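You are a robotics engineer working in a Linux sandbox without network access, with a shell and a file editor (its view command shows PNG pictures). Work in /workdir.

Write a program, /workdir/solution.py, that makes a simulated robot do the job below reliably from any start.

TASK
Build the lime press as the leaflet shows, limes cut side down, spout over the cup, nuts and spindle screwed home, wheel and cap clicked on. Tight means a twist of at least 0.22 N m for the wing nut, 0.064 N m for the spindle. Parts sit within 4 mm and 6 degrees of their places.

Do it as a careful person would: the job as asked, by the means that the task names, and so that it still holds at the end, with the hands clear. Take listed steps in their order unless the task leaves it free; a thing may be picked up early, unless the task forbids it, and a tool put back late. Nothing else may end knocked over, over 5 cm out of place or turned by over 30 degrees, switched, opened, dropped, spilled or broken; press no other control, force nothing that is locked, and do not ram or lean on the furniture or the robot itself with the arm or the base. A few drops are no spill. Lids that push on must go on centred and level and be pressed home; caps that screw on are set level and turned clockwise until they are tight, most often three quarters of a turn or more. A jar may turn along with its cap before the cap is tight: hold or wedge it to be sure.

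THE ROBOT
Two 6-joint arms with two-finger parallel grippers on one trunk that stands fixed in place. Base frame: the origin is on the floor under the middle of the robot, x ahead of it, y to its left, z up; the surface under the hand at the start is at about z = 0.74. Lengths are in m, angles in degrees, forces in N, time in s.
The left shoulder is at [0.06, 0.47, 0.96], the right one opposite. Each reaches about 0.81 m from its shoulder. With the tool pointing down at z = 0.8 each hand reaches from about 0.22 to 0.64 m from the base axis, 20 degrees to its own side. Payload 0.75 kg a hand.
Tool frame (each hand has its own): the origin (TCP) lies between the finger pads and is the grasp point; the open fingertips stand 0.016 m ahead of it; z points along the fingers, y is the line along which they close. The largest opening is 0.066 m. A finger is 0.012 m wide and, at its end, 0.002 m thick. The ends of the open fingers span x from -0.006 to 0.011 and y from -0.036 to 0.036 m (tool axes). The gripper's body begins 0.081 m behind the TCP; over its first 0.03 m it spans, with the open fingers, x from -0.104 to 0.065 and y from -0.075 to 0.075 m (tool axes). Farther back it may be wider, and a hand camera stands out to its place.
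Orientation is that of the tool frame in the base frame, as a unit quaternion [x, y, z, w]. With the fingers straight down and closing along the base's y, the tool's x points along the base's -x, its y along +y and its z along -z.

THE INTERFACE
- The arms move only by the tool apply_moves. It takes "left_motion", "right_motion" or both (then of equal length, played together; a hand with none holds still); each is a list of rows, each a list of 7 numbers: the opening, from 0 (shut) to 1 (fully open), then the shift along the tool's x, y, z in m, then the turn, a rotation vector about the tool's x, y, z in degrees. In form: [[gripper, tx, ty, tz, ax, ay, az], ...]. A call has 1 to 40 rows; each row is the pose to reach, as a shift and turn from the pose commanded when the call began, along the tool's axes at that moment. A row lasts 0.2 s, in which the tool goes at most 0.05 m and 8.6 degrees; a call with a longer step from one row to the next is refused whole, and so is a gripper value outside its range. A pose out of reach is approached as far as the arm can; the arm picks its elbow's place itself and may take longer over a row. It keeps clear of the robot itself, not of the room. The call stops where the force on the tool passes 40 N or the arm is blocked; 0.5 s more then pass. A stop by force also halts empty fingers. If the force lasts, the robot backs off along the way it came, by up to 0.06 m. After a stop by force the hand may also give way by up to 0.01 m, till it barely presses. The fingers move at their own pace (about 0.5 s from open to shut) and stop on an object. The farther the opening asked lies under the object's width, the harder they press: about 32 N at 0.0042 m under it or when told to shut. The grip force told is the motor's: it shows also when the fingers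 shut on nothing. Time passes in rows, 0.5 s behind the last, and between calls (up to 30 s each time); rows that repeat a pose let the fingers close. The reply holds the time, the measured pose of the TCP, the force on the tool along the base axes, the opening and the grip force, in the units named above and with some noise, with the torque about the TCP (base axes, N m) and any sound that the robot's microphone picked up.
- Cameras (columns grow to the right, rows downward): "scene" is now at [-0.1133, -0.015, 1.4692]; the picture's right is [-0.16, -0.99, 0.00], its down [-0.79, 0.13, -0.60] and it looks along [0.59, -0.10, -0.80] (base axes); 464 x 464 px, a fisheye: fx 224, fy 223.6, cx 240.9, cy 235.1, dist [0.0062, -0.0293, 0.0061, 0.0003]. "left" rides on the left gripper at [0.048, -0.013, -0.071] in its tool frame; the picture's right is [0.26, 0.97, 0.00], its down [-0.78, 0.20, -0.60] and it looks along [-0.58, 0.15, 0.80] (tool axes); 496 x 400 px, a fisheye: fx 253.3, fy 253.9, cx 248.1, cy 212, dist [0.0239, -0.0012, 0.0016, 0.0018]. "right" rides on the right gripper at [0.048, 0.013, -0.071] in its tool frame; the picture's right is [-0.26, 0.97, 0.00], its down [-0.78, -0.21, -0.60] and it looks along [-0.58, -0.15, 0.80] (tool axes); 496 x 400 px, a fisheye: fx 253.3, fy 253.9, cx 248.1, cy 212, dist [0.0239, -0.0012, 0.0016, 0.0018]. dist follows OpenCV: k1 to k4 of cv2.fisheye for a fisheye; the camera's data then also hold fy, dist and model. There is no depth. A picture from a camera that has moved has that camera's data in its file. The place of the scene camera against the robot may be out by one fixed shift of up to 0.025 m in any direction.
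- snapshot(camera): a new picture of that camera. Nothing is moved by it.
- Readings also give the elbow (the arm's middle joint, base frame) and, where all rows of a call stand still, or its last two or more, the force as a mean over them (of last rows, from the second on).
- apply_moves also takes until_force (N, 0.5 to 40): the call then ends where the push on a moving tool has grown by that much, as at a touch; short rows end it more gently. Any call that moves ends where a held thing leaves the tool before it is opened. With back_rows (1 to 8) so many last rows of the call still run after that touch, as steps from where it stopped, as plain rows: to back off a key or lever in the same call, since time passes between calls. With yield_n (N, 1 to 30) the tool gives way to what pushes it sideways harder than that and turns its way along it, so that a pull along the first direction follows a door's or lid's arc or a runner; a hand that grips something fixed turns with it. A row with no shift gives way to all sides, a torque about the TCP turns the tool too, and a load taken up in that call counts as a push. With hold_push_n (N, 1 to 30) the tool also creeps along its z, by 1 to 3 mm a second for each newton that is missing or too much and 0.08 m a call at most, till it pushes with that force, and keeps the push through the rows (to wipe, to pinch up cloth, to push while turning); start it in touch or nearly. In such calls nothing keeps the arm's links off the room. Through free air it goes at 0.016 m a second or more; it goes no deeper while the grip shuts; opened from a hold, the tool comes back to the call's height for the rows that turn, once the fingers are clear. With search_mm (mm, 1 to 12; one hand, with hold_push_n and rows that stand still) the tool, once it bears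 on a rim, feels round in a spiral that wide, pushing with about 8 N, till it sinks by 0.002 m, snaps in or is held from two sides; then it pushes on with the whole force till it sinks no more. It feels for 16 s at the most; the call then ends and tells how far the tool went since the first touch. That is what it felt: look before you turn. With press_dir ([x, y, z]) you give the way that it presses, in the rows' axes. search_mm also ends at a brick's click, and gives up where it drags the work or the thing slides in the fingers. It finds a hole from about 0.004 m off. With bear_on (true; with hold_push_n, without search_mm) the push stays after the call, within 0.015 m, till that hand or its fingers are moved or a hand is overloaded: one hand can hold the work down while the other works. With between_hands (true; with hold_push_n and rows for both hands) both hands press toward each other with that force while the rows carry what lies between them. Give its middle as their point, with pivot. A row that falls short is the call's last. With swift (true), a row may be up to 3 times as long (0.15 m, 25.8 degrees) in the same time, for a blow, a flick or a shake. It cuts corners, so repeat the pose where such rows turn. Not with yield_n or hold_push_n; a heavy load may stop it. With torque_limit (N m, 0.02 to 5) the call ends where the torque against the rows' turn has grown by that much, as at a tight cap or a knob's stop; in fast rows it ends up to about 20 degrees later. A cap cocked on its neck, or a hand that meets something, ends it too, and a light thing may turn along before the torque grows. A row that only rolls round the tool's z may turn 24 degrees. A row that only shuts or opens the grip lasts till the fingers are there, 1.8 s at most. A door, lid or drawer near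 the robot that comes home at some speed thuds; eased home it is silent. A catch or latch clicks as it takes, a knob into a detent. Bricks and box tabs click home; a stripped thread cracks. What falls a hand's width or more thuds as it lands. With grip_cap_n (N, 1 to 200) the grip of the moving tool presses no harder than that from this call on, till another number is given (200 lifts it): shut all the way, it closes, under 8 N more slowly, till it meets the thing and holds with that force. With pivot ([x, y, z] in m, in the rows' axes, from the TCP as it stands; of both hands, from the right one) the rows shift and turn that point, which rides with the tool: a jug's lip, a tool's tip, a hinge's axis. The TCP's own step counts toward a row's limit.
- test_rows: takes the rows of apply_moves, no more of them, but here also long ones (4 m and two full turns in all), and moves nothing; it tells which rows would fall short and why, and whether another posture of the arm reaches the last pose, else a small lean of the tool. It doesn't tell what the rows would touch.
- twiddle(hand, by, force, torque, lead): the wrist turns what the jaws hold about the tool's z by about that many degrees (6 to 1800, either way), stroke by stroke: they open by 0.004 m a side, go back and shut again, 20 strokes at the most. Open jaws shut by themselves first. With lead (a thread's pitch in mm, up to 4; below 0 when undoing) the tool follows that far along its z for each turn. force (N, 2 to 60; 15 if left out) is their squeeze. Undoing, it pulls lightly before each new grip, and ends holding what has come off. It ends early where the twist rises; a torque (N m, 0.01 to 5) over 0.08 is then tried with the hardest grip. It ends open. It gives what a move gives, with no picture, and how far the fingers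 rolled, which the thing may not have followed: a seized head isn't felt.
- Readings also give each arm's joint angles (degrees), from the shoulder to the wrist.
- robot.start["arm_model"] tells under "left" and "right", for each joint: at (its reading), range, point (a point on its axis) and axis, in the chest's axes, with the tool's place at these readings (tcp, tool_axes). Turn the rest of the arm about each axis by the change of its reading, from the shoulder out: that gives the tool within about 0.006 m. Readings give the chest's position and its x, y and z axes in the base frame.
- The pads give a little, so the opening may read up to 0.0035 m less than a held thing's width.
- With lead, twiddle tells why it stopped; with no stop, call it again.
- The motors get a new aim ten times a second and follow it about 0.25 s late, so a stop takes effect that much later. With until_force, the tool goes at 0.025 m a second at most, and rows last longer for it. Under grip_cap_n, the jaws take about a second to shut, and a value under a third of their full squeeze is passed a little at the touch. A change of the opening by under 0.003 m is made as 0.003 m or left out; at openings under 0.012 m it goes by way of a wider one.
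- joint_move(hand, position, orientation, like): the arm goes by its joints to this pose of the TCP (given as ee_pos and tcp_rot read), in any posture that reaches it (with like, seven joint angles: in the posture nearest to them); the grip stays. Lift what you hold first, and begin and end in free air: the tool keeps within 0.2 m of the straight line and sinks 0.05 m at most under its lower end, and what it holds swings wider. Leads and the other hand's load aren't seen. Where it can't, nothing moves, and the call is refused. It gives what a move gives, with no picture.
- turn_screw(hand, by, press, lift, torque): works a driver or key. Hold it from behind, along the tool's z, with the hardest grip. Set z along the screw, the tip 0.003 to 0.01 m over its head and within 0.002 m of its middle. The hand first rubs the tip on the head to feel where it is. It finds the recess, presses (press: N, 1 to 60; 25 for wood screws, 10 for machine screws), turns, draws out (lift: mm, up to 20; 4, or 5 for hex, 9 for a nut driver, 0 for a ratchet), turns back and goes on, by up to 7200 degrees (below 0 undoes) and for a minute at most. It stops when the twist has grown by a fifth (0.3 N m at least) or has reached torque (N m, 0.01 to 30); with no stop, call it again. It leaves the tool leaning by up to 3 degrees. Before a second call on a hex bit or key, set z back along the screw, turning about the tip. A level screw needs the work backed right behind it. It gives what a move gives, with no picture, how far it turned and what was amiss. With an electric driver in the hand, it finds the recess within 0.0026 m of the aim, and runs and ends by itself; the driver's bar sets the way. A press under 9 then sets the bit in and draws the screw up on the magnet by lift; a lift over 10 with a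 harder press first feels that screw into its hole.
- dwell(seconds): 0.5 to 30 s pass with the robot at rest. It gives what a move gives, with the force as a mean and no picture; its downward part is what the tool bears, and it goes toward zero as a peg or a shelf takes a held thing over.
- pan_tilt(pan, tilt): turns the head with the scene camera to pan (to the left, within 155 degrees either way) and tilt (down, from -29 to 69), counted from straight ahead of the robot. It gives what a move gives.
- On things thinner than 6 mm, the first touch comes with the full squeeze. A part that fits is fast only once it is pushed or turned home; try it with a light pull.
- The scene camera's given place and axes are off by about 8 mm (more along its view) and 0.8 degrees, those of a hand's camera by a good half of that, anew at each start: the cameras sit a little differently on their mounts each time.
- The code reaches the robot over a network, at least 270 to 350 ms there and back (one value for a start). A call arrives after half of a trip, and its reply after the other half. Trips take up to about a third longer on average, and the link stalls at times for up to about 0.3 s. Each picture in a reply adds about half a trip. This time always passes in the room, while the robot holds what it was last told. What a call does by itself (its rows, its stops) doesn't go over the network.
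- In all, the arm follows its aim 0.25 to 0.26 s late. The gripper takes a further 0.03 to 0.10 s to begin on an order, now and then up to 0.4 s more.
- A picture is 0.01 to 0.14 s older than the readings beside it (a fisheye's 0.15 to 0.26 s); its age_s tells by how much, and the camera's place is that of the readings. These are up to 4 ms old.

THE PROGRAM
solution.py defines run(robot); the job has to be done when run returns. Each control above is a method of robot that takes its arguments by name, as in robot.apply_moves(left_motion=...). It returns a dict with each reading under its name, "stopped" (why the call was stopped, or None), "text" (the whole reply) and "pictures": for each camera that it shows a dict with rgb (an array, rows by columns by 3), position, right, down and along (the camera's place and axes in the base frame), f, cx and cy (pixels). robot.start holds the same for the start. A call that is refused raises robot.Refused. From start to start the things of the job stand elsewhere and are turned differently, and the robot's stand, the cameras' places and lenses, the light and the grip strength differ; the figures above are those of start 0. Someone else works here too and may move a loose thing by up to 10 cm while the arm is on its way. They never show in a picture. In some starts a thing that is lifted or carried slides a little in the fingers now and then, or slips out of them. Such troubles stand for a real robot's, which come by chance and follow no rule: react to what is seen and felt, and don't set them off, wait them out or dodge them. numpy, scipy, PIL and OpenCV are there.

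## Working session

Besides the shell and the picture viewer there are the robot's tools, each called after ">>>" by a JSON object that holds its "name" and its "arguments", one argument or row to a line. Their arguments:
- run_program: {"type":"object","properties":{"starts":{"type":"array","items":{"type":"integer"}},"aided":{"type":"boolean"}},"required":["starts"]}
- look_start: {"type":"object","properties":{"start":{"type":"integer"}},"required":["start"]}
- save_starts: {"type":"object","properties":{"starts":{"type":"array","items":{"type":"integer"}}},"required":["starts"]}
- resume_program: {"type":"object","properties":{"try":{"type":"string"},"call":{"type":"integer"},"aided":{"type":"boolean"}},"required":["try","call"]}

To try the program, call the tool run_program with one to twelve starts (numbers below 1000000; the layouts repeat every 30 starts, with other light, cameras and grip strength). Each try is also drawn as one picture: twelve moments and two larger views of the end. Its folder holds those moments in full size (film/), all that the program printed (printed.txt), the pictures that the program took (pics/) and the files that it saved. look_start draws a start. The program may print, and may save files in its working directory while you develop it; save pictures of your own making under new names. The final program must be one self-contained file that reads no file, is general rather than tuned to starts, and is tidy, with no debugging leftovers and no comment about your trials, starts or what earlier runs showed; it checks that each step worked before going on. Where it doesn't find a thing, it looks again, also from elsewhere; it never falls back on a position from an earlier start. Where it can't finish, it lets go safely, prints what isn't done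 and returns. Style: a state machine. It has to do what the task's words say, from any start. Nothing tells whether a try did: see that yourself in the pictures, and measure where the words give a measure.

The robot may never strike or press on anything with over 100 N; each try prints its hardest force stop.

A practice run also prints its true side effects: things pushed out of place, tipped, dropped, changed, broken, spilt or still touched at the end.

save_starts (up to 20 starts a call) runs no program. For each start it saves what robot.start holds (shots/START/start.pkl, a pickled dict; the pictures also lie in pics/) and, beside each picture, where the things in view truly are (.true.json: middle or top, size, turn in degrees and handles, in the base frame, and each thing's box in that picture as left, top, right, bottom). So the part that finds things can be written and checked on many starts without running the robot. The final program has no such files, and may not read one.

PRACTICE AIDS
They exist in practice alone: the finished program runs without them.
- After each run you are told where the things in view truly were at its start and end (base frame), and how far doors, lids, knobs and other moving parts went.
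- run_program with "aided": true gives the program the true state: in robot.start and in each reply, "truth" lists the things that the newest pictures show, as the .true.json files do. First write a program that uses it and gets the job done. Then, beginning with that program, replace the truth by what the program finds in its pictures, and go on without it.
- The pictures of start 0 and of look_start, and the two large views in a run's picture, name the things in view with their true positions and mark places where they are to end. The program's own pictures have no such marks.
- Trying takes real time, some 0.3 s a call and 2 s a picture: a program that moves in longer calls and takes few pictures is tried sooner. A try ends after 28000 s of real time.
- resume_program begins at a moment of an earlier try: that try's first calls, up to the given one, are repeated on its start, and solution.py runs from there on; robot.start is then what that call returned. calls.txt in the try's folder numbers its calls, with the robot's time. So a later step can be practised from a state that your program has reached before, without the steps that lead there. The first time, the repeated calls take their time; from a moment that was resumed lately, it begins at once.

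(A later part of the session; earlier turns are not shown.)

View /workdir/tmp/a.png

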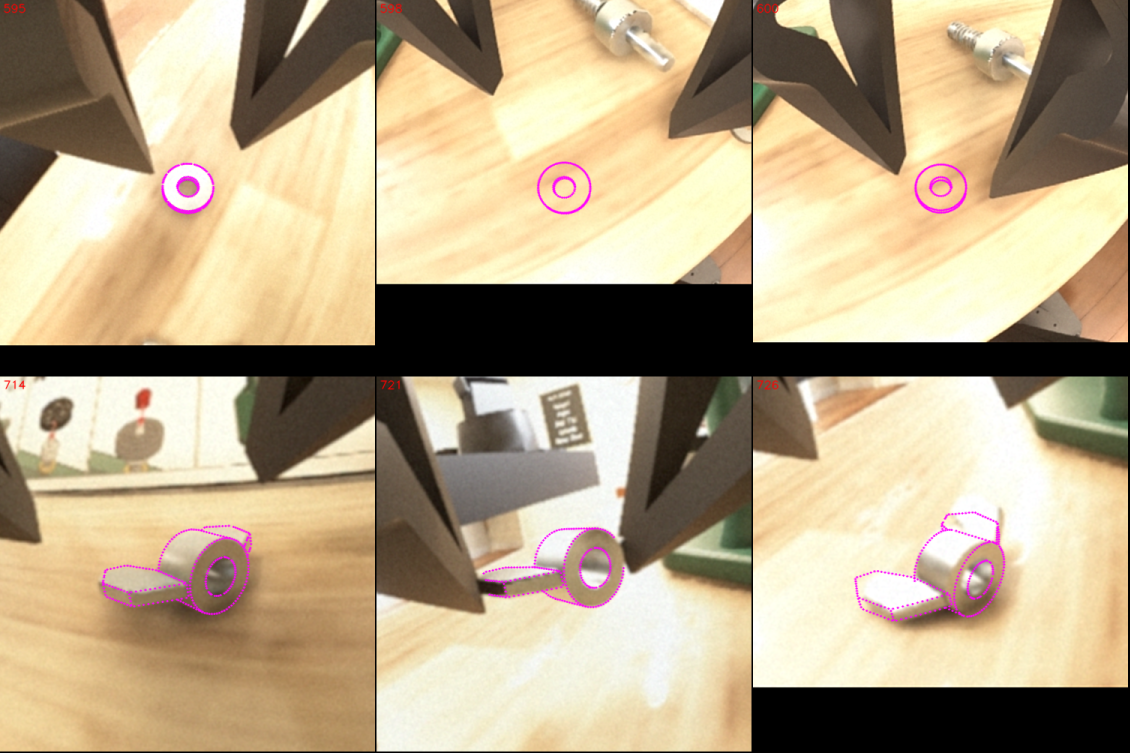

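```bash
cd /workdir && wc -l src/* && cat src/50_find.py
```

```text
   124 src/00_head.py
   222 src/10_arm.py
   115 src/15_shapes.py
    84 src/16_parts.py
   135 src/20_view.py
   118 src/30_calib.py
    93 src/40_fit.py
   242 src/50_find.py
   138 src/55_grasps.py
   320 src/60_plan.py
   226 src/70_cell.py
   481 src/80_job.py
  2298 total


# ---------------------------------------------------------------- finding things

CELL = 1.5 * MM
WORK_AREA = np.array([[0.13, -0.68], [0.85, 0.76]])
SURE, DOUBTFUL = 0.28, 0.2
SEARCH_ORDER = [("base",), ("leaflet", "rack", "board"),
                ("pan", "ring", "plate", "sieve", "crossbar", "lime", "wheel", "strainer", "cup", "cap", "sleeve"),
                ("washer", "spindle", "nut")]


def free_sight(view, tall):
    """From 0 to 1, how far each pixel is from the fingers and from the given tall things."""
    mask = view.clear_mask.copy()
    for thing in tall:
        cover = np.zeros_like(mask)
        columns, rows = np.clip(view.pixels(thing.points), 0, np.array(mask.shape[::-1]) - 1).astype(int).T
        cover[rows, columns] = 1
        cover = cv2.dilate(cover, np.ones((9, 9), np.uint8))
        mask[cv2.erode(cover, np.ones((5, 5), np.uint8)) > 0] = 0
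    return np.minimum(cv2.distanceTransform(mask, cv2.DIST_L2, 3) / 10, 1) ** 2 + 1e-5 * view.clear_mask


class Chart:
    """The table as seen from above, put together from views, sharp at one height."""

    def __init__(self, views, level, area, tall):
        self.low, self.level = area[0], level
        xs, ys = (np.arange(low, high, CELL) for low, high in area.T)
        grid = np.stack(np.broadcast_arrays(xs[:, None], ys, TABLE + level), -1)
        coarse = cv2.resize(grid, None, fx=0.25, fy=0.25)
        total, most = np.full((*grid.shape[:2], 4), 1e-20, np.float32), 0
        for view in views:
            sight = view.eye - coarse
            weight = unit(sight)[..., 2] ** 10 / (length(sight) / 0.3) ** 6
            fine = cv2.resize(np.dstack([view.pixels(coarse), weight]).astype(np.float32), grid.shape[1::-1])
            most = most + fine[..., 2] * view.sample(view.clear_mask * 255, fine[..., :2])
            weight = fine[..., 2] * view.sample(free_sight(view, tall).astype(np.float32), fine[..., :2])
            total += view.sample(cv2.cvtColor(view.rgb, cv2.COLOR_RGB2RGBA), fine[..., :2]) * weight[..., None]
        self.image = total[..., :3] / total[..., 3:] * 255
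        self.tints = tints(self.image, 61)
        xx, xy, yy = cv2.split(edge_tensor(self.image))
        strength = np.hypot(xx - yy, 2 * xy) ** 0.5 + 1e-9
        self.edges = np.dstack([yy - xx, 2 * xy]) / (strength * (strength + 0.03))[..., None]
        blind = cv2.dilate((total[..., 3] < 1e-3 * most).astype(np.uint8), np.ones((3, 3), np.uint8)) > 0
        self.edges[blind] = 0
        clutter = cv2.GaussianBlur(length(self.edges), (0, 0), 3) - length(cv2.GaussianBlur(self.edges, (0, 0), 3))
        self.tints["steel"] = 0.3 * self.tints["steel"] * ~blind + above(clutter, 0.22, 0.3)

    def stencil(self, kind, axes, cell):
        """What edges and colour to expect of a thing with these axes, around its middle."""
        frame = kind.resting(axes, np.zeros(2), 0)
        eye = carry(inverse(frame), 20 * Z)
        points, steps = kind.outline(eye)
        heights = np.abs(carry(frame, points)[:, 2] - self.level)
        kept = heights < heights.min() + 12 * MM
        kept[kept] = ~kind.hides(eye, points[kept])
        points, steps = carry(frame, points[kept]), steps[kept] @ axes.T
        body = carry(frame, kind.points)
        half = int(np.abs(body[:, :2]).max() / cell) + 5
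        stencil = np.zeros((2 * half + 1, 2 * half + 1, 3), np.float32)
        doubled, share = 2 * bearing(steps), length(steps[:, :2]) / length(steps[:, :2]).sum()
        np.add.at(stencil, tuple(np.round(points[:, :2] / cell).astype(int).T + half),
                  np.column_stack([-np.cos(doubled), -np.sin(doubled), 0 * share]) * share[:, None])
        inside = np.zeros(stencil.shape[:2], np.uint8)
        inside[tuple(np.round(body[:, :2] / cell).astype(int).T + half)] = 1
        inside = cv2.morphologyEx(inside, cv2.MORPH_CLOSE, np.ones((3, 3), np.uint8))
        border = cv2.dilate(inside, np.ones((7, 7), np.uint8)) - inside
        stencil[..., 2] = 0.5 * (inside / inside.sum() - 0.8 * border / border.sum())
        return stencil

    def guesses(self, kind, rest):
        """Frames where the chart looks like a thing lying in one way, with their scores, the best first."""
        shrink = 3 if kind.radius > 0.12 else 2 if kind.radius > 0.04 else 1
        cell = CELL * shrink
        layers = cv2.GaussianBlur(np.dstack([self.edges, self.tints[kind.colour]]), (0, 0), 0.8 * shrink)
        layers = layers[::shrink, ::shrink].copy()
        sweep = kind.sweep if rest[2, 2] > 0.99 else 2 * np.pi
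        yaws = np.linspace(-sweep / 2, sweep / 2, int(sweep * kind.radius / cell / 3) + 1, endpoint=False)
        best, best_yaw = np.full(layers.shape[:2], -1, np.float32), np.zeros(layers.shape[:2])
        for yaw in yaws:
            stencil = self.stencil(kind, turn(Z, yaw) @ rest, cell)
            padded = cv2.copyMakeBorder(layers, *[len(stencil) // 2] * 4, cv2.BORDER_CONSTANT)
            score = cv2.matchTemplate(padded, stencil, cv2.TM_CCORR)
            best_yaw[score > best] = yaw
            best = np.maximum(best, score)
        peaks = np.argwhere((best == cv2.dilate(best, np.ones((11, 11), np.uint8))) & (best > 0.08))
        return [(best[i, j], kind.resting(turn(Z, best_yaw[i, j]) @ rest, self.low + np.array([i, j]) * cell))
                for i, j in peaks]


def best_views(views, thing, others, count=4):
    """The views that show a thing best: near, and with little of it hidden."""
    points = thing.points[::len(thing.kind.points) // 40 + 1]
    worth = np.array([view.shows(view.pixels(points)).mean() / length(view.eye - thing.middle) ** 2 for view in views])
    for index in np.argsort(-worth)[:2 * count]:
        worth[index] *= 1 - hidden_by(others, views[index].eye, points).mean()
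        worth[index] *= 1e3
    return [views[index] for index in np.argsort(-worth)[:count] if worth[index] > 0.1 * worth.max()]


def colour_agreement(thing, views, others):
    """The share of a thing's visible surface that has its colour."""
    stride = len(thing.kind.points) // 150 + 1
    points, normals = thing.points[::stride], thing.kind.normals[::stride] @ thing.frame[:3, :3].T
    found = [0.0]
    for view in views:
        seen = points[((unit(view.eye - points) * normals).sum(1) > 0.3) & view.shows(view.pixels(points))]
        seen = seen[~hidden_by([thing, *others], view.eye, seen)]
        if len(seen):
            found += list(view.sample(view.tints[thing.kind.colour], view.pixels(seen)[None])[0])
    return float(np.mean(found))


def overlaps(thing, other):
    """Whether a thing's middle lies where another thing is."""
    if other.name in ("rack", "board") and thing.kind.small:
        return False
    if thing.name == "leaflet":
        return thing.middle[0] < other.middle[0] and other.name == "base"
    gap, half_width = length((other.points - thing.middle)[:, :2]).min(), np.ptp(other.kind.corners, axis=0)[:2].min() / 2
    return gap < 6 * MM or length(thing.middle[:2] - other.middle[:2]) < min(0.8 * half_width, 0.05)


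def aim_spout(pan, views):
    """Turns a fitted pan about its axis to where the pictures show its spout."""
    spout, frames = Shape(*SPOUT), [pan.frame @ pose(axes=turn(Z, yaw * DEG)) for yaw in range(0, 360, 3)]
    probes = [Probe(spout, frame, views, (), 80) for frame in frames]
    scores = [probe.strength(np.arange(-1.5, 2)).max(1).sum() / (len(probe.slope) + 30) if probe.scans else 0
              for probe in probes]
    pan.frame = frames[np.argmax(scores)]


def judge(thing, views, others, spread=None):
    """Fits a thing to the views that show it best and tells how well its edges and colour agree."""
    near = [other for other in others if other is not thing
            and (other.name == "base" or length(other.middle - thing.middle) < 0.2)]
    good = best_views(views, thing, near)
    if spread is None:
        spread = freedom(6, 8, 14, 14) if thing.kind.small else freedom(8, 2, 1, 4)
    thing.frame, score = fit_pose(thing.kind, thing.frame, good, spread, near)
    return score * min(1.0, (0.3 if thing.kind.small else 0.7) + 4 * colour_agreement(thing, good, near))


def explore(thing, views, others):
    """Tries a small thing in every way that it may lie at its place, keeps the best and gives its score."""
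    near = [other for other in others if other is not thing and length(other.middle - thing.middle) < 0.15]
    good, kind, options = best_views(views, thing, near, 3), thing.kind, []
    for rest in kind.rests:
        sweep = kind.sweep if rest[2, 2] > 0.99 else 2 * np.pi
        for yaw in np.arange(0, sweep + DEG, 20 * DEG):
            frame = kind.resting(turn(Z, yaw) @ rest, thing.middle, support_under(thing, others))
            probe = Probe(kind, frame, good, near, 70)
            if len(probe.slope) > 12:
                step, merit = probe.best_move(freedom(0.45 * kind.radius / MM, 5, 10, 11), 3000)
                options.append((merit, Thing(thing.name, probe.moved(step))))
    rivals = [thing] + [option for _, option in sorted(options, key=lambda pair: -pair[0])[:4]]
    scores = [judge(rival, views, [other for other in others if other is not thing]) for rival in rivals]
    thing.frame = rivals[np.argmax(scores)].frame
    return max(scores)


def sightings(name, count, views, known, chart_at):
    """Fitted things of a kind beside the known ones, with their scores."""
    kind, found = KINDS[name], []
    for rest in kind.rests:
        levels = [kind.level] if rest[2, 2] > 0.99 else [8 * MM, 18 * MM]
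        guesses, tried = [guess for level in levels for guess in chart_at(level).guesses(kind, rest)], []
        for _, frame in sorted(guesses, key=lambda guess: -guess[0]):
            thing = Thing(name, frame)
            if any(length(thing.middle - spot) < 9 * MM for spot in tried) or any(overlaps(thing, o) for o in known):
                continue
            tried.append(thing.middle)
            thing.frame = shifted(frame, Z * (support_under(thing, known) - TABLE))
            thing.score = judge(thing, views, known)
            found.append(thing)
            if len(tried) >= count + (2 if kind.radius > 0.1 else 5):
                break
    found.sort(key=lambda thing: -thing.score)
    if len(kind.rests) > 1:
        for thing in found[:count + 5]:
            sure = [other for other in found if other.score > SURE]
            if len(assign([name] * count, sure, known)) < count and not any(overlaps(thing, other) for other in sure):
                thing.score = explore(thing, views, known)
    return found


def assign(names, seen, known):
    """Shares the spots where something is seen out among the names, so that the scores add up highest."""
    spots = []
    for thing in sorted(seen, key=lambda thing: -thing.score):
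        rivals = [spot[thing.name] for spot in spots if thing.name in spot]
        if thing.score > DOUBTFUL and not any(overlaps(thing, other) for other in known + rivals):
            spot = next((spot for spot in spots if length(thing.middle[:2] - spot["middle"]) < 0.6 * min(thing.kind.radius, spot["radius"])), None)
            if spot is None:
                spots.append(spot := {"middle": thing.middle[:2], "radius": thing.kind.radius})
            spot.setdefault(thing.name, thing)
    table = np.array([[spot[name].score if name in spot else 0 for spot in spots] for name in names])
    rows, columns = linear_sum_assignment(table.reshape(len(names), len(spots)), maximize=True)
    return [spots[column][names[row]] for row, column in zip(rows, columns) if table[row, column] > 0]


def find(names, views, known, area):
    """The things, one for each of the names if it is seen, that the views show beside the known ones."""
    found, charts = [], {}
    for group in SEARCH_ORDER:
        there = known + found
        masked = [thing for thing in there if thing.name not in ("rack", "board")]

        def chart_at(level):
            if (level, len(masked)) not in charts:
                charts[level, len(masked)] = Chart(views, level, area, masked)
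            return charts[level, len(masked)]

        seen = [thing for name in group if name in names
                for thing in sightings(name, names.count(name), views, there, chart_at)]
        for thing in assign([name for name in names if name in group], seen, there):
            if thing.name == "pan":
                aim_spout(thing, best_views(views, thing, there))
                judge(thing, views, there)
            found.append(thing)
    return found


def support_under(thing, known):
    """The height of the table, or of the fixture, under a thing's middle."""
    heights = [TABLE]
    for other in known:
        if other.name in ("rack", "board") and thing.kind.small:
            points = other.points
            heights += list(np.minimum(points[length((points - thing.middle)[:, :2]) < 4 * MM, 2], TABLE + 16 * MM))
    return max(heights)


def table_edge(views):
    """The x of the table's front edge, where the bright wood begins."""
    chart = Chart(views, 0, np.array([[0.1, -0.3], [0.4, 0.4]]), [])
    tone = np.log(chart.image[..., 1] + 20)
    bright = np.median(tone[-30:], 0)
    rise = np.median((tone[8:] - tone[:-8]) * (tone[8:] > bright - 0.3), 1)
    return 0.1 + CELL * (np.convolve(rise, np.ones(5), "same").argmax() + 4)
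```

```bash
cd /workdir && cat src/80_job.py
```

```text
# ---------------------------------------------------------------- the job, as a state machine

SURVEY = [(0.30, 0.40, 0.96, 0, 0, 0), (0.45, 0.43, 0.87, 35, 0, -20), (0.54, 0.40, 0.96, 0, 12, 0),
          (0.42, 0.36, 0.90, -95, 0, 0), (0.47, 0.24, 1.0, -15, 8, 0), (0.36, 0.27, 0.99, -30, -15, 20),
          (0.30, 0.12, 1.0, -20, 0, 0), (0.36, 0.04, 1.02, -50, 25, 0)]
EVERYTHING = [name for name in KINDS for _ in range(COUNTS.get(name, 1))]
AROUND = np.array([(1, 0, 0), (0, 1, 0), (-0.6, 0, 0), (0, -1, 0)]) * 0.13
HOPS = np.array([(0, 0), (0, 0), (1, 0), (-1, 0), (0, 1), (0, -1), (2, 0), (-2, 0),
                 (1, 1), (-1, -1), (1, -1), (-1, 1)]) * 0.9 * MM
MOST_TROUBLES, MOST_TRIES = 30, 5


class Job(Cell):
    """Each state does one step, checks it and returns the next state."""

    def __init__(self, robot):
        super().__init__(robot)
        self.views, self.leads, self.transfer, self.way = [], [], None, None
        self.lost, self.rejected, self.pan_in_doubt = None, None, False
        self.troubles, self.tries, self.mishaps, self.doubts = 0, Counter(), Counter(), []

    def run(self):
        state = self.survey
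        while state:
            state = self.step(state)

    def step(self, state):
        try:
            return state()
        except (Failed, self.robot.Refused, ValueError, IndexError) as trouble:
            print(f"{state.__name__}: {trouble}")
            self.troubles, self.pan_in_doubt = self.troubles + 1, bool(self.transfer and self.transfer.seat)
            if isinstance(trouble, Lost):
                self.forget(trouble.thing)
            if self.transfer:
                self.mishaps[self.transfer.arm, self.transfer.grasp] += 1
            excess = self.troubles - MOST_TROUBLES
            return self.recover if excess < 4 else self.abandon if excess == 4 else self.report

    def recover(self):
        """Gets the hands clear after trouble and puts down what is still held."""
        for arm in self.arms:
            if arm.grip == 0 and not self.held:
                arm.set_opening(arm.opening + 2 * TIGHT_GAP)
            if arm.tool[2, 3] < TABLE + 0.26:
                self.lift(arm, 0.03)
        if not self.held:
            return self.choose
        terrain = self.terrain()
        staging = staging_frames(self.held, self.arms, terrain.maps[0] > 0, self.area)
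        self.transfer = plan_put_down(self.transfer, terrain, staging)
        return self.put_down

    def abandon(self):
        """Lowers what is still held until it bears on something and lets go of it there."""
        if self.held:
            self.bear_down(self.transfer.arm, 0.35, step=8 * MM)
            self.let_go(self.transfer.arm, TIGHT_GAP, 0.05)
        return self.finish

    def forget(self, thing):
        """Notes where to look for a thing that is gone: at its place, around there, and all over the table."""
        self.things.remove(thing)
        self.lost, self.rejected, thing.seat = thing, None, None
        spot = thing.middle - max(self.terrain().gaps(thing.middle), 0) * Z
        self.leads = [[spot, spot], np.array([*spot[:2], TABLE]) + AROUND, self.all_over()]

    def all_over(self):
        (x0, y0), (_, y1) = self.area
        return [np.array([x, y, TABLE]) for y in np.linspace(y0 + 0.05, y1 - 0.1, 6) for x in (x0 + 0.07, x0 + 0.28)]

    def search(self):
        """Takes new pictures of the next places where missing things may be."""
        self.views = []
        for spot in self.leads.pop(0):
            self.views += self.look_at(spot, 0.22, 1, [view.frame[:3, 2] for view in self.views[-1:]])
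        return self.locate

    def missing(self):
        names = list(EVERYTHING)
        for thing in self.things:
            names.remove(thing.name)
        return names

    def survey(self):
        """Looks the table over with both hand cameras and calibrates the arms by these pictures."""
        for arm in self.arms:
            arm.jump(arm.solve(parking(arm)))
        self.views = []
        for arm in self.arms:
            for x, y, z, yaw, lean, roll in SURVEY:
                if z > 0.98 > arm.tool[2, 3]:
                    self.go(arm, shifted(arm.tool, 0.08 * Z), 0.02, rest=0)
                axes = pointing_down(yaw * arm.sign * DEG, lean * DEG, roll * arm.sign * DEG)
                self.go(arm, pose((x, y * arm.sign, z), axes), 0.03, rest=3)
                self.views.append(arm.look())
            self.go(arm, parking(arm), 0.03)
        calibrate(self.arms, self.views)
        self.area[0, 0] = table_edge(self.views)
        return self.locate

    def locate(self):
        """Finds what is missing in the latest views and takes a close look at what is doubtful."""
        area = np.array([[self.area[0, 0] - 0.03, WORK_AREA[0, 1]], WORK_AREA[1]])
        if self.lost and self.views:
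            self.find_again(self.lost)
        found = find(self.missing(), self.views, self.things, area) if self.views else []
        first = not self.things
        self.things += found
        if first and found:
            sideways = np.concatenate([thing.points[:, 1] for thing in found])
            self.area = np.array([[self.area[0, 0], sideways.min()], [0.76, sideways.max() + 0.17]])
            self.leads = [self.all_over()]
        for thing in found:
            if thing.score < 0.3 and thing.name not in (*FIXTURES, "base") and not self.inspect(thing):
                self.things.remove(thing)
        for thing in self.things:
            if thing.seat and "base" in [thing.name for thing in found]:
                thing.frame = thing.seat.on(self.base)
        return self.choose

    def find_again(self, thing):
        """Looks for a lost thing where it was last and in its seat."""
        self.lost, seat = None, self.next_seat()
        rivals = [thing]
        if seat and seat.name == thing.name and self.named("base"):
            rivals.append(Thing(thing.name, seat.on(self.base)))
        scores = [(explore if thing.kind.small else judge)(rival, self.views, self.things) for rival in rivals]
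        if max(scores) > SURE:
            self.things.append(rivals[np.argmax(scores)])

    def next_seat(self):
        return next((seat for seat in SEATS if not any(thing.seat is seat for thing in self.things)), None)

    def choose(self):
        """Decides on the next step."""
        self.transfer = None
        if self.pan_in_doubt and not any(bar.seat for bar in self.named("crossbar")):
            for pan in self.named("pan"):
                pan.seat = None
        seat, self.pan_in_doubt = self.next_seat(), False
        if seat is None or self.troubles > MOST_TROUBLES or self.tries[seat] >= MOST_TRIES:
            return self.finish
        for thing in self.named(seat.name) if self.named("base") else []:
            if not thing.seat and (state := self.finish_seating(thing, seat)):
                return state
        if self.leads and set(self.missing()) - set(FIXTURES):
            return self.search
        loose = [thing for thing in self.named(seat.name) if not thing.seat]
        if not loose or not self.named("base"):
            self.tries[seat] += 2
            self.leads = [self.all_over()]
            return self.search
        if seat is SEATS[0] and not np.isfinite(base_awkwardness(self.base.frame, self.arms[0])):
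            if self.way is None:
                self.way = plan_drag(self.base, self.things, self.arms, self.area)
            in_the_way = [thing for thing in self.things
                          if thing.name not in (*FIXTURES, "base") and swept(self.way, thing.points).any()]
            if not in_the_way:
                return self.drag
            return self.plan(in_the_way[0], next(seat for seat in SEATS if seat.name == in_the_way[0].name), False)
        return self.plan(min(loose, key=lambda thing: length(seat.offset(thing, self.base))), seat, True)

    def finish_seating(self, thing, seat):
        """The state that goes on with a thing that is already about in its seat, if there is one."""
        offset = seat.offset(thing, self.base)
        if length(offset[:2]) > 5 or thing.frame[2, 2] < 0.96:
            return None
        if thing.name in THREADS and offset[2] < seat.entry:
            state = self.regrip
        elif abs(offset[2]) < 4 and thing is not self.rejected:
            state = self.check
        elif abs(offset[2]) < 3 and thing.name == "pan":
            state = self.turn_pan
        else:
            return None
        self.tries[seat] += state != self.check
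        self.transfer = Transfer(self.arms[0], thing, seat)
        return state

    def plan(self, thing, seat, at_once):
        if thing.name == "pan":
            self.sight_spout(thing)
        settle(thing, self.things)
        terrain = self.terrain(thing)
        taken = (terrain.maps[0] > 0) | (not at_once and swept_cells(self.way))
        staging = staging_frames(thing, self.arms, taken, self.area)
        self.transfer = plan_transfer(thing, seat, self.base, self.arms, terrain, staging, self.mishaps, at_once)
        return self.pick

    def drag(self):
        """Slides the base by its two rods to where the left arm reaches all of it from above."""
        way, self.way, base = self.way, None, self.base
        _, holds = rod_holds(way, self.arms, self.terrain(base))
        if holds is None:
            raise Failed("the rods can't be reached")
        tools = []
        for arm, hold in zip(self.arms, holds):
            arm.grip = 0.5
            self.travel(arm, shifted(base.frame @ hold, 0.05 * Z), alone=arm is self.arms[0])
            self.track_press([arm.look()], freedom(8, 3, 0.7, 2))
            tools.append(base.frame @ hold)
        for arm, tool in zip(self.arms, tools):
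            self.ease(arm, tool, (8, 0), 1.5 * MM)
            arm.set_opening(0)
        stopped = any(abs(arm.opening - 7.6 * MM) > 3 * MM for arm in self.arms)
        steps = slide(way[0], way[-1], 30) @ inverse(way[0])
        steps = np.array([steps[0]] * 4 + [*steps] + [steps[-1]] * 3)
        steps[1:-1, 2, 3] += np.minimum(0.005 * np.minimum(np.arange(1, 36), np.arange(35, 0, -1) * 2), 0.018)
        stopped = stopped or move_both(self.arms, [steps @ tool for tool in tools])
        if not stopped:
            base.frame = way[-1]
        for arm in self.arms:
            arm.set_opening(0.03)
        for arm in self.arms:
            self.go(arm, shifted(arm.tool, 0.05 * Z))
        self.track_press([self.arms[0].look()], freedom(20, 3, 0.7, 8))
        self.park(self.arms[1])
        return self.choose

    def pick(self):
        self.grip()
        self.lift(self.transfer.arm, 0.025, 0.008)
        return self.insert if self.transfer.seat else self.put_down

    def grip(self):
        """Looks at the thing from two places and grips it."""
        arm, thing, grasp = self.transfer.arm, self.transfer.thing, self.transfer.grasp
        hold, planned = self.transfer.start_turn @ grasp.tool, thing.frame
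        tool = planned @ hold
        over = (thing.points[:, 2].max() - carry(tool, FINGER_END * MM * Z)[2] + 0.01) * Z
        terrain, q = self.terrain(thing), arm.solve(tool)[None]
        gap = max(np.linspace(TIGHT_GAP, FINGER_GAP, 4), key=lambda gap: min(
            gap, (terrain.room(arm, q, hand_points(opening_for(grasp, gap)))[0] + 2) * MM))
        arm.grip, arm.snapped = 1.0, False
        self.travel(arm, self.beside(arm, shifted(tool, over), 0.015))
        views = [arm.look()]
        spin = 0.3 if thing.name == "pan" else 8
        if refit(thing, views, self.things, freedom(8, 2, 0.5, spin), freedom(8, 4, 8, spin), upright=True) < SEEN:
            thing.frame = planned
        arm.grip = opening_for(grasp, gap) / FULL_OPENING
        self.go(arm, shifted(tool, over + (thing.frame - planned)[:3, 3] * [1, 1, 0]), rest=3, level_first=True)
        views.append(arm.look())
        if refit(thing, views, self.things, freedom(3, 2.5, 0.5, spin), freedom(4, 4, 6, spin), upright=True) < SEEN:
            thing.frame = planned
            raise Lost(thing)
        tool = thing.frame @ hold
        self.ease(arm, tool, [over[2] / MM - 4], gap - 2.5 * MM, 0.004)
        self.ease(arm, tool, [4], 1.3 * MM, 0.004)
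        self.touch(arm, tool)
        before = arm.tool
        arm.set_opening(0)
        if not grasp.holds(arm, 7 * MM if thing.name == "lime" else 4 * MM):
            raise Failed(f"the {thing.name} isn't gripped")
        self.in_hand = inverse(before) @ thing.frame @ self.transfer.start_turn
        self.in_hand[1, 3] -= carry(self.in_hand, carry(grasp.tool, (PAD_MIDDLE * MM, 0, 0.01)))[1]
        self.held, self.gripped, self.rejected, thing.seat = thing, self.in_hand, None, None

    def let_go(self, arm, gap, rise):
        """Opens the fingers a little and draws the hand straight up."""
        thing, self.held = self.held, None
        thing.frame = arm.tool @ self.in_hand
        arm.set_opening(min(max(arm.opening, self.transfer.grasp.width) + 2 * gap, FULL_OPENING))
        self.go(arm, shifted(arm.tool, rise * Z), 0.01, rest=3)

    def put_down(self):
        """Sets the held thing on a free place of the table."""
        arm, thing, goal = self.transfer.arm, self.held, self.transfer.goal
        self.travel(arm, shifted(goal @ inverse(self.in_hand), 0.025 * Z))
        self.look_past_held(arm)
        tool = goal @ inverse(self.in_hand)
        self.ease(arm, tool, [6], 3 * MM, 0.005)
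        self.touch(arm, shifted(tool, -1.5 * MM * Z))
        self.let_go(arm, TIGHT_GAP, 0.04)
        thing.frame = goal
        if refit(thing, [arm.look()], self.things, freedom(5, 2, 4, 10)) < SEEN:
            raise Lost(thing)
        return self.choose

    def aim_at_seat(self, views, spread):
        """The frame that the held thing is to get, by fresh fits of the press and of the part it goes into."""
        seat = self.transfer.seat
        self.track_press(views, spread)
        goal = seat.on(self.base) @ self.transfer.end_turn
        for guide in self.named(seat.guide):
            home, top = guide.seat.on(self.base), guide.kind.corners[:, 2].max() * Z
            start = guide.frame = pose(carry(guide.frame, top), swung(guide.frame[:3, :3], home[:3, 2])) @ pose(-top)
            if refit(guide, views, self.besides(self.held), freedom(1.5, 0.7, 0.3, 0.3)) < SURE:
                guide.frame = start
            goal[:2, 3] += (carry(guide.frame, top) - carry(home, top))[:2]
        return goal

    def insert(self):
        """Brings the held thing over its seat, lines it up by sight and lowers it in."""
        arm, thing, seat = self.transfer.arm, self.held, self.transfer.seat

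        def tool(height, shift=np.zeros(3)):
            return goal @ pose(height * MM * Z) @ inverse(self.in_hand) @ pose(shift)

        self.tries[seat] += 1
        goal = seat.on(self.base) @ self.transfer.end_turn
        self.travel(arm, self.beside(arm, tool(seat.entry + 10), 0.018))
        views = [self.look_past_held(arm)]
        goal = self.aim_at_seat(views, freedom(8, 4, 0.7, 2))
        probe = max(seat.release, seat.entry - 5)
        for count, hop in enumerate(HOPS):
            shift = np.array([*hop, 0])
            self.go(arm, tool(seat.entry + 9), 0.008, rest=3, level_first=count == 0)
            views = [views[0], self.look_past_held(arm)]
            goal = self.aim_at_seat(views, freedom(1.5, 1.5, 0.4, 0.5))
            self.ease(arm, tool(seat.entry, shift), (5.5, 2.5), seat.play * 0.55 * MM)
            home = tool(seat.release - 1, shift)
            self.touch(arm, tool(probe - 1, shift))
            if self.height_over(goal, arm) < (seat.entry + probe) / 2 * MM or arm.snapped:
                break
        else:
            raise Failed(f"the {thing.name} doesn't go in")
        if thing.name in THREADS:
            self.bear_down(arm, probe * MM)
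            return self.screw
        if probe > seat.release:
            self.touch(arm, home, 0.005)
        if thing.name in PUSH_FITS:
            return self.click
        self.let_go(arm, RELEASE_GAP if thing.name == "lime" else TIGHT_GAP, (seat.entry - seat.release + 25) * MM)
        return self.check

    def height_over(self, goal, arm):
        """How high the held thing is over a frame, counting what it has given way in the fingers on the way down."""
        thing, was, score = self.held, self.in_hand, self.held.score
        self.look_past_held(arm)
        if thing.score < min(0.55 * score, SEEN):
            raise Failed(f"the {thing.name} has shifted in the fingers")
        feet = thing.kind.corners[thing.kind.corners[:, 2] < 1.5 * MM]
        before, after = inverse(goal) @ arm.tool @ np.array([was, self.in_hand])
        return before[2, 3] + max((carry(after, feet) - carry(before, feet))[:, 2].max() - 1 * MM, 0)

    def turn_pan(self):
        """Takes the seated pan by its spout and swings that over the cup."""
        arm, pan, seat = self.transfer.arm, self.transfer.thing, self.transfer.seat
        costs, _ = grasp_costs(arm, "spout", slide(pan.frame, seat.on(self.base), 3), self.terrain(pan))
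        self.transfer.grasp = GRASPS["spout"][costs.max(0).argmin()]
        self.grip()
        tools = slide(pan.frame, pose(pan.frame[:3, 3], self.base.frame[:3, :3]), 15) @ inverse(self.in_hand)
        self.move(arm, arm.solve(tools), rest=2, free=False)
        self.let_go(arm, TIGHT_GAP, 0.05)
        return self.check

    def click(self):
        """Pushes the held wheel or cap onto the spindle's pin until it snaps on."""
        arm, thing, seat = self.transfer.arm, self.held, self.transfer.seat
        self.bear_down(arm, 5 * MM, PUSH_FITS[thing.name], 3 * MM)
        arm.relax()
        if not arm.snapped:
            thing.frame = seat.on(self.base) @ pose(2 * MM * Z)
            if refit(thing, [arm.look()], self.things, freedom(2, 4, 3, 1)) < SURE or seat.offset(thing, self.base)[2] > 5:
                raise Failed(f"the {thing.name} doesn't go on")
            self.in_hand = inverse(arm.tool) @ thing.frame
        self.let_go(arm, TIGHT_GAP, 0.035)
        return self.check if arm.snapped else self.press

    def press(self):
        """Presses with the fingertips on a wheel or cap that the grip was too weak to push home."""
        arm, thing = self.transfer.arm, self.transfer.thing
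        refit(thing, [arm.look()], self.things, freedom(2, 4, 2, 1))
        top = np.array([*thing.middle[:2], thing.points[:, 2].max()])
        tool = pose(top, swung(arm.tool[:3, :3], -Z)) @ pose(np.array([-PAD_MIDDLE, 0, -FINGER_END]) * MM)
        arm.set_opening(13 * MM if thing.name == "wheel" else 0)
        self.ease(arm, tool, (14, 3), 0.7 * MM)
        self.bear_down(arm, 0.012, 34, 3 * MM)
        arm.relax()
        self.go(arm, shifted(arm.tool, 0.025 * Z))
        return self.check

    def regrip(self):
        """Takes hold, along its axis, of a part that stands in its thread."""
        arm, thing, seat = self.transfer.arm, self.transfer.thing, self.transfer.seat
        if self.held:
            self.let_go(arm, FINGER_GAP, 0.045)
        grasp, turns = GRASPS[thing.name][0], symmetries(thing.name)
        thing.frame[:3, :3] = swung(thing.frame[:3, :3], Z)
        rolls = arm.solve(thing.frame @ turns @ grasp.tool)[:, 5]
        self.transfer = Transfer(arm, thing, seat, grasp, turns[np.abs(rolls + 80 * DEG).argmin()])
        self.grip()
        return self.screw

    def screw(self):
        """Turns a nut or the spindle down its thread, stroke by stroke, until the twist tells that it is tight."""
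        arm, thing, grasp = self.transfer.arm, self.transfer.thing, self.transfer.grasp
        if grasp is not GRASPS[thing.name][0]:
            return self.regrip
        thread, self.held, twists = THREADS[thing.name], None, 0
        for count in range(thread.strokes):
            resisted = self.stroke(max(thread.sweep / 2 - arm.wanted[5], 0), 14 * DEG, thread.tight)
            if not grasp.holds(arm, 4 * MM):
                raise Failed(f"the {thing.name} isn't gripped")
            arm.grip = thread.opening / FULL_OPENING
            arm.roll(-np.pi * (arm.wanted[5] > 60 * DEG) if resisted else -thread.sweep, 23 * DEG)
            if resisted or count % 3 == 0:
                self.follow_thread(arm, thing, grasp)
            if resisted and self.stroke(70 * DEG, 2 * DEG, 1.5 * thread.tight):
                twists += 1
                if grasp.holds(arm, 1.4 * MM * twists):
                    arm.set_opening(thread.opening)
                    self.lift(arm, 0.03, rest=3)
                    return self.check
        raise Failed(f"the {thing.name} doesn't get tight")

    def stroke(self, angle, step, torque):
        """Shuts the fingers and turns a threaded part; tells whether the twist has grown by a torque."""
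        arm, thing = self.transfer.arm, self.transfer.thing
        lead, start, arm.grip = THREADS[thing.name].pitch / (2 * np.pi), arm.motor[5], 0
        stopped = arm.roll(angle, step, lead * angle, torque_limit=torque)
        turned = arm.motor[5] - start
        thing.frame = thing.frame @ pose(-lead * turned * Z, turn(Z, -turned))
        return bool(stopped)

    def follow_thread(self, arm, thing, grasp):
        """Looks how far a threaded part has got and sets the open fingers about it anew."""
        self.regain_aim(arm)
        views = [arm.look()]
        self.track_press(views, freedom(2, 1.5, 0.4, 0.5))
        thing.frame[:2, 3] = self.transfer.seat.on(self.base)[:2, 3]
        if refit(thing, views, self.things, freedom(1, 2, 0.5, 8), freedom(1, 3, 0.5, 30), upright=True) < SEEN:
            raise Failed(f"the {thing.name} isn't on its thread")
        tools = thing.frame @ symmetries(thing.name) @ grasp.tool
        tool = tools[(tools[:, :3, 0] @ arm.tool[:3, 0]).argmax()]
        for _ in range(3):
            self.go(arm, pose(tool[:3, 3], swung(tool[:3, :3], -Z)), 0.002, rest=1)
            if length((arm.tool - tool)[:3, 3]) < 1.6 * MM:
                break
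        arm.relax()

    def check(self):
        """Looks whether the thing sits in its seat."""
        arm, thing, seat = self.transfer.arm, self.transfer.thing, self.transfer.seat
        if thing.name == "pan":
            views = self.sight_spout(thing)
        elif self.transfer.grasp is None:
            views = self.look_at(thing.middle, 0.16)
        else:
            arm.set_opening(FULL_OPENING)
            views = [arm.look()]
            self.travel(arm, self.beside(arm, arm.tool, 0.005))
            views.append(arm.look())
        self.track_press(views, freedom(3, 2, 0.5, 1))
        goal = seat.on(self.base) @ self.transfer.end_turn
        if thing.name in THREADS:
            goal[:3, :3] = swung(thing.frame[:3, :3], goal[:3, 2])
        spreads = freedom(2, 1.2, 0.7, 1), freedom(5, 1.2 if thing.name == "lime" else 6, 6, 3)
        start = thing.frame = thing.frame if thing.name == "pan" else goal
        if refit(thing, views, self.things, *spreads, upright=True) < SEEN:
            thing.frame = start
            if refit(thing, self.look_at(thing.middle, 0.16), self.things, *spreads, upright=True) < SEEN:
                raise Lost(thing)
        off = inverse(goal) @ thing.frame
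        miss = length(off[:3, 3] * ([0.8, 0.8, 0] if thing.name == "lime" else 1)) / (3 * MM)
        miss = max(miss, length(rotation_vector(off[:3, :3]) * [1, 1, thing.name != "nut"]) / (4 * DEG))
        if thing.name in PUSH_FITS:
            miss = 0 if arm.snapped else max(miss, 1)
        if miss < 1 or miss < 2 and self.tries[seat] > 2:
            thing.seat, self.pan_in_doubt = seat, thing.name in ("sieve", "plate")
            self.doubts += [f"the {thing.name} may not be quite home"] * bool(miss >= 1)
        else:
            self.rejected = thing
        return self.choose

    def finish(self):
        for arm in self.arms:
            self.park(arm)
        return self.report

    def report(self):
        undone = [seat.name for seat in SEATS if not any(thing.seat is seat for thing in self.things)]
        print(*([f"not done: {', '.join(undone)}"] if undone else ["the press is built"]), *self.doubts, sep="; ")


def run(robot):
    Job(robot).run()
```

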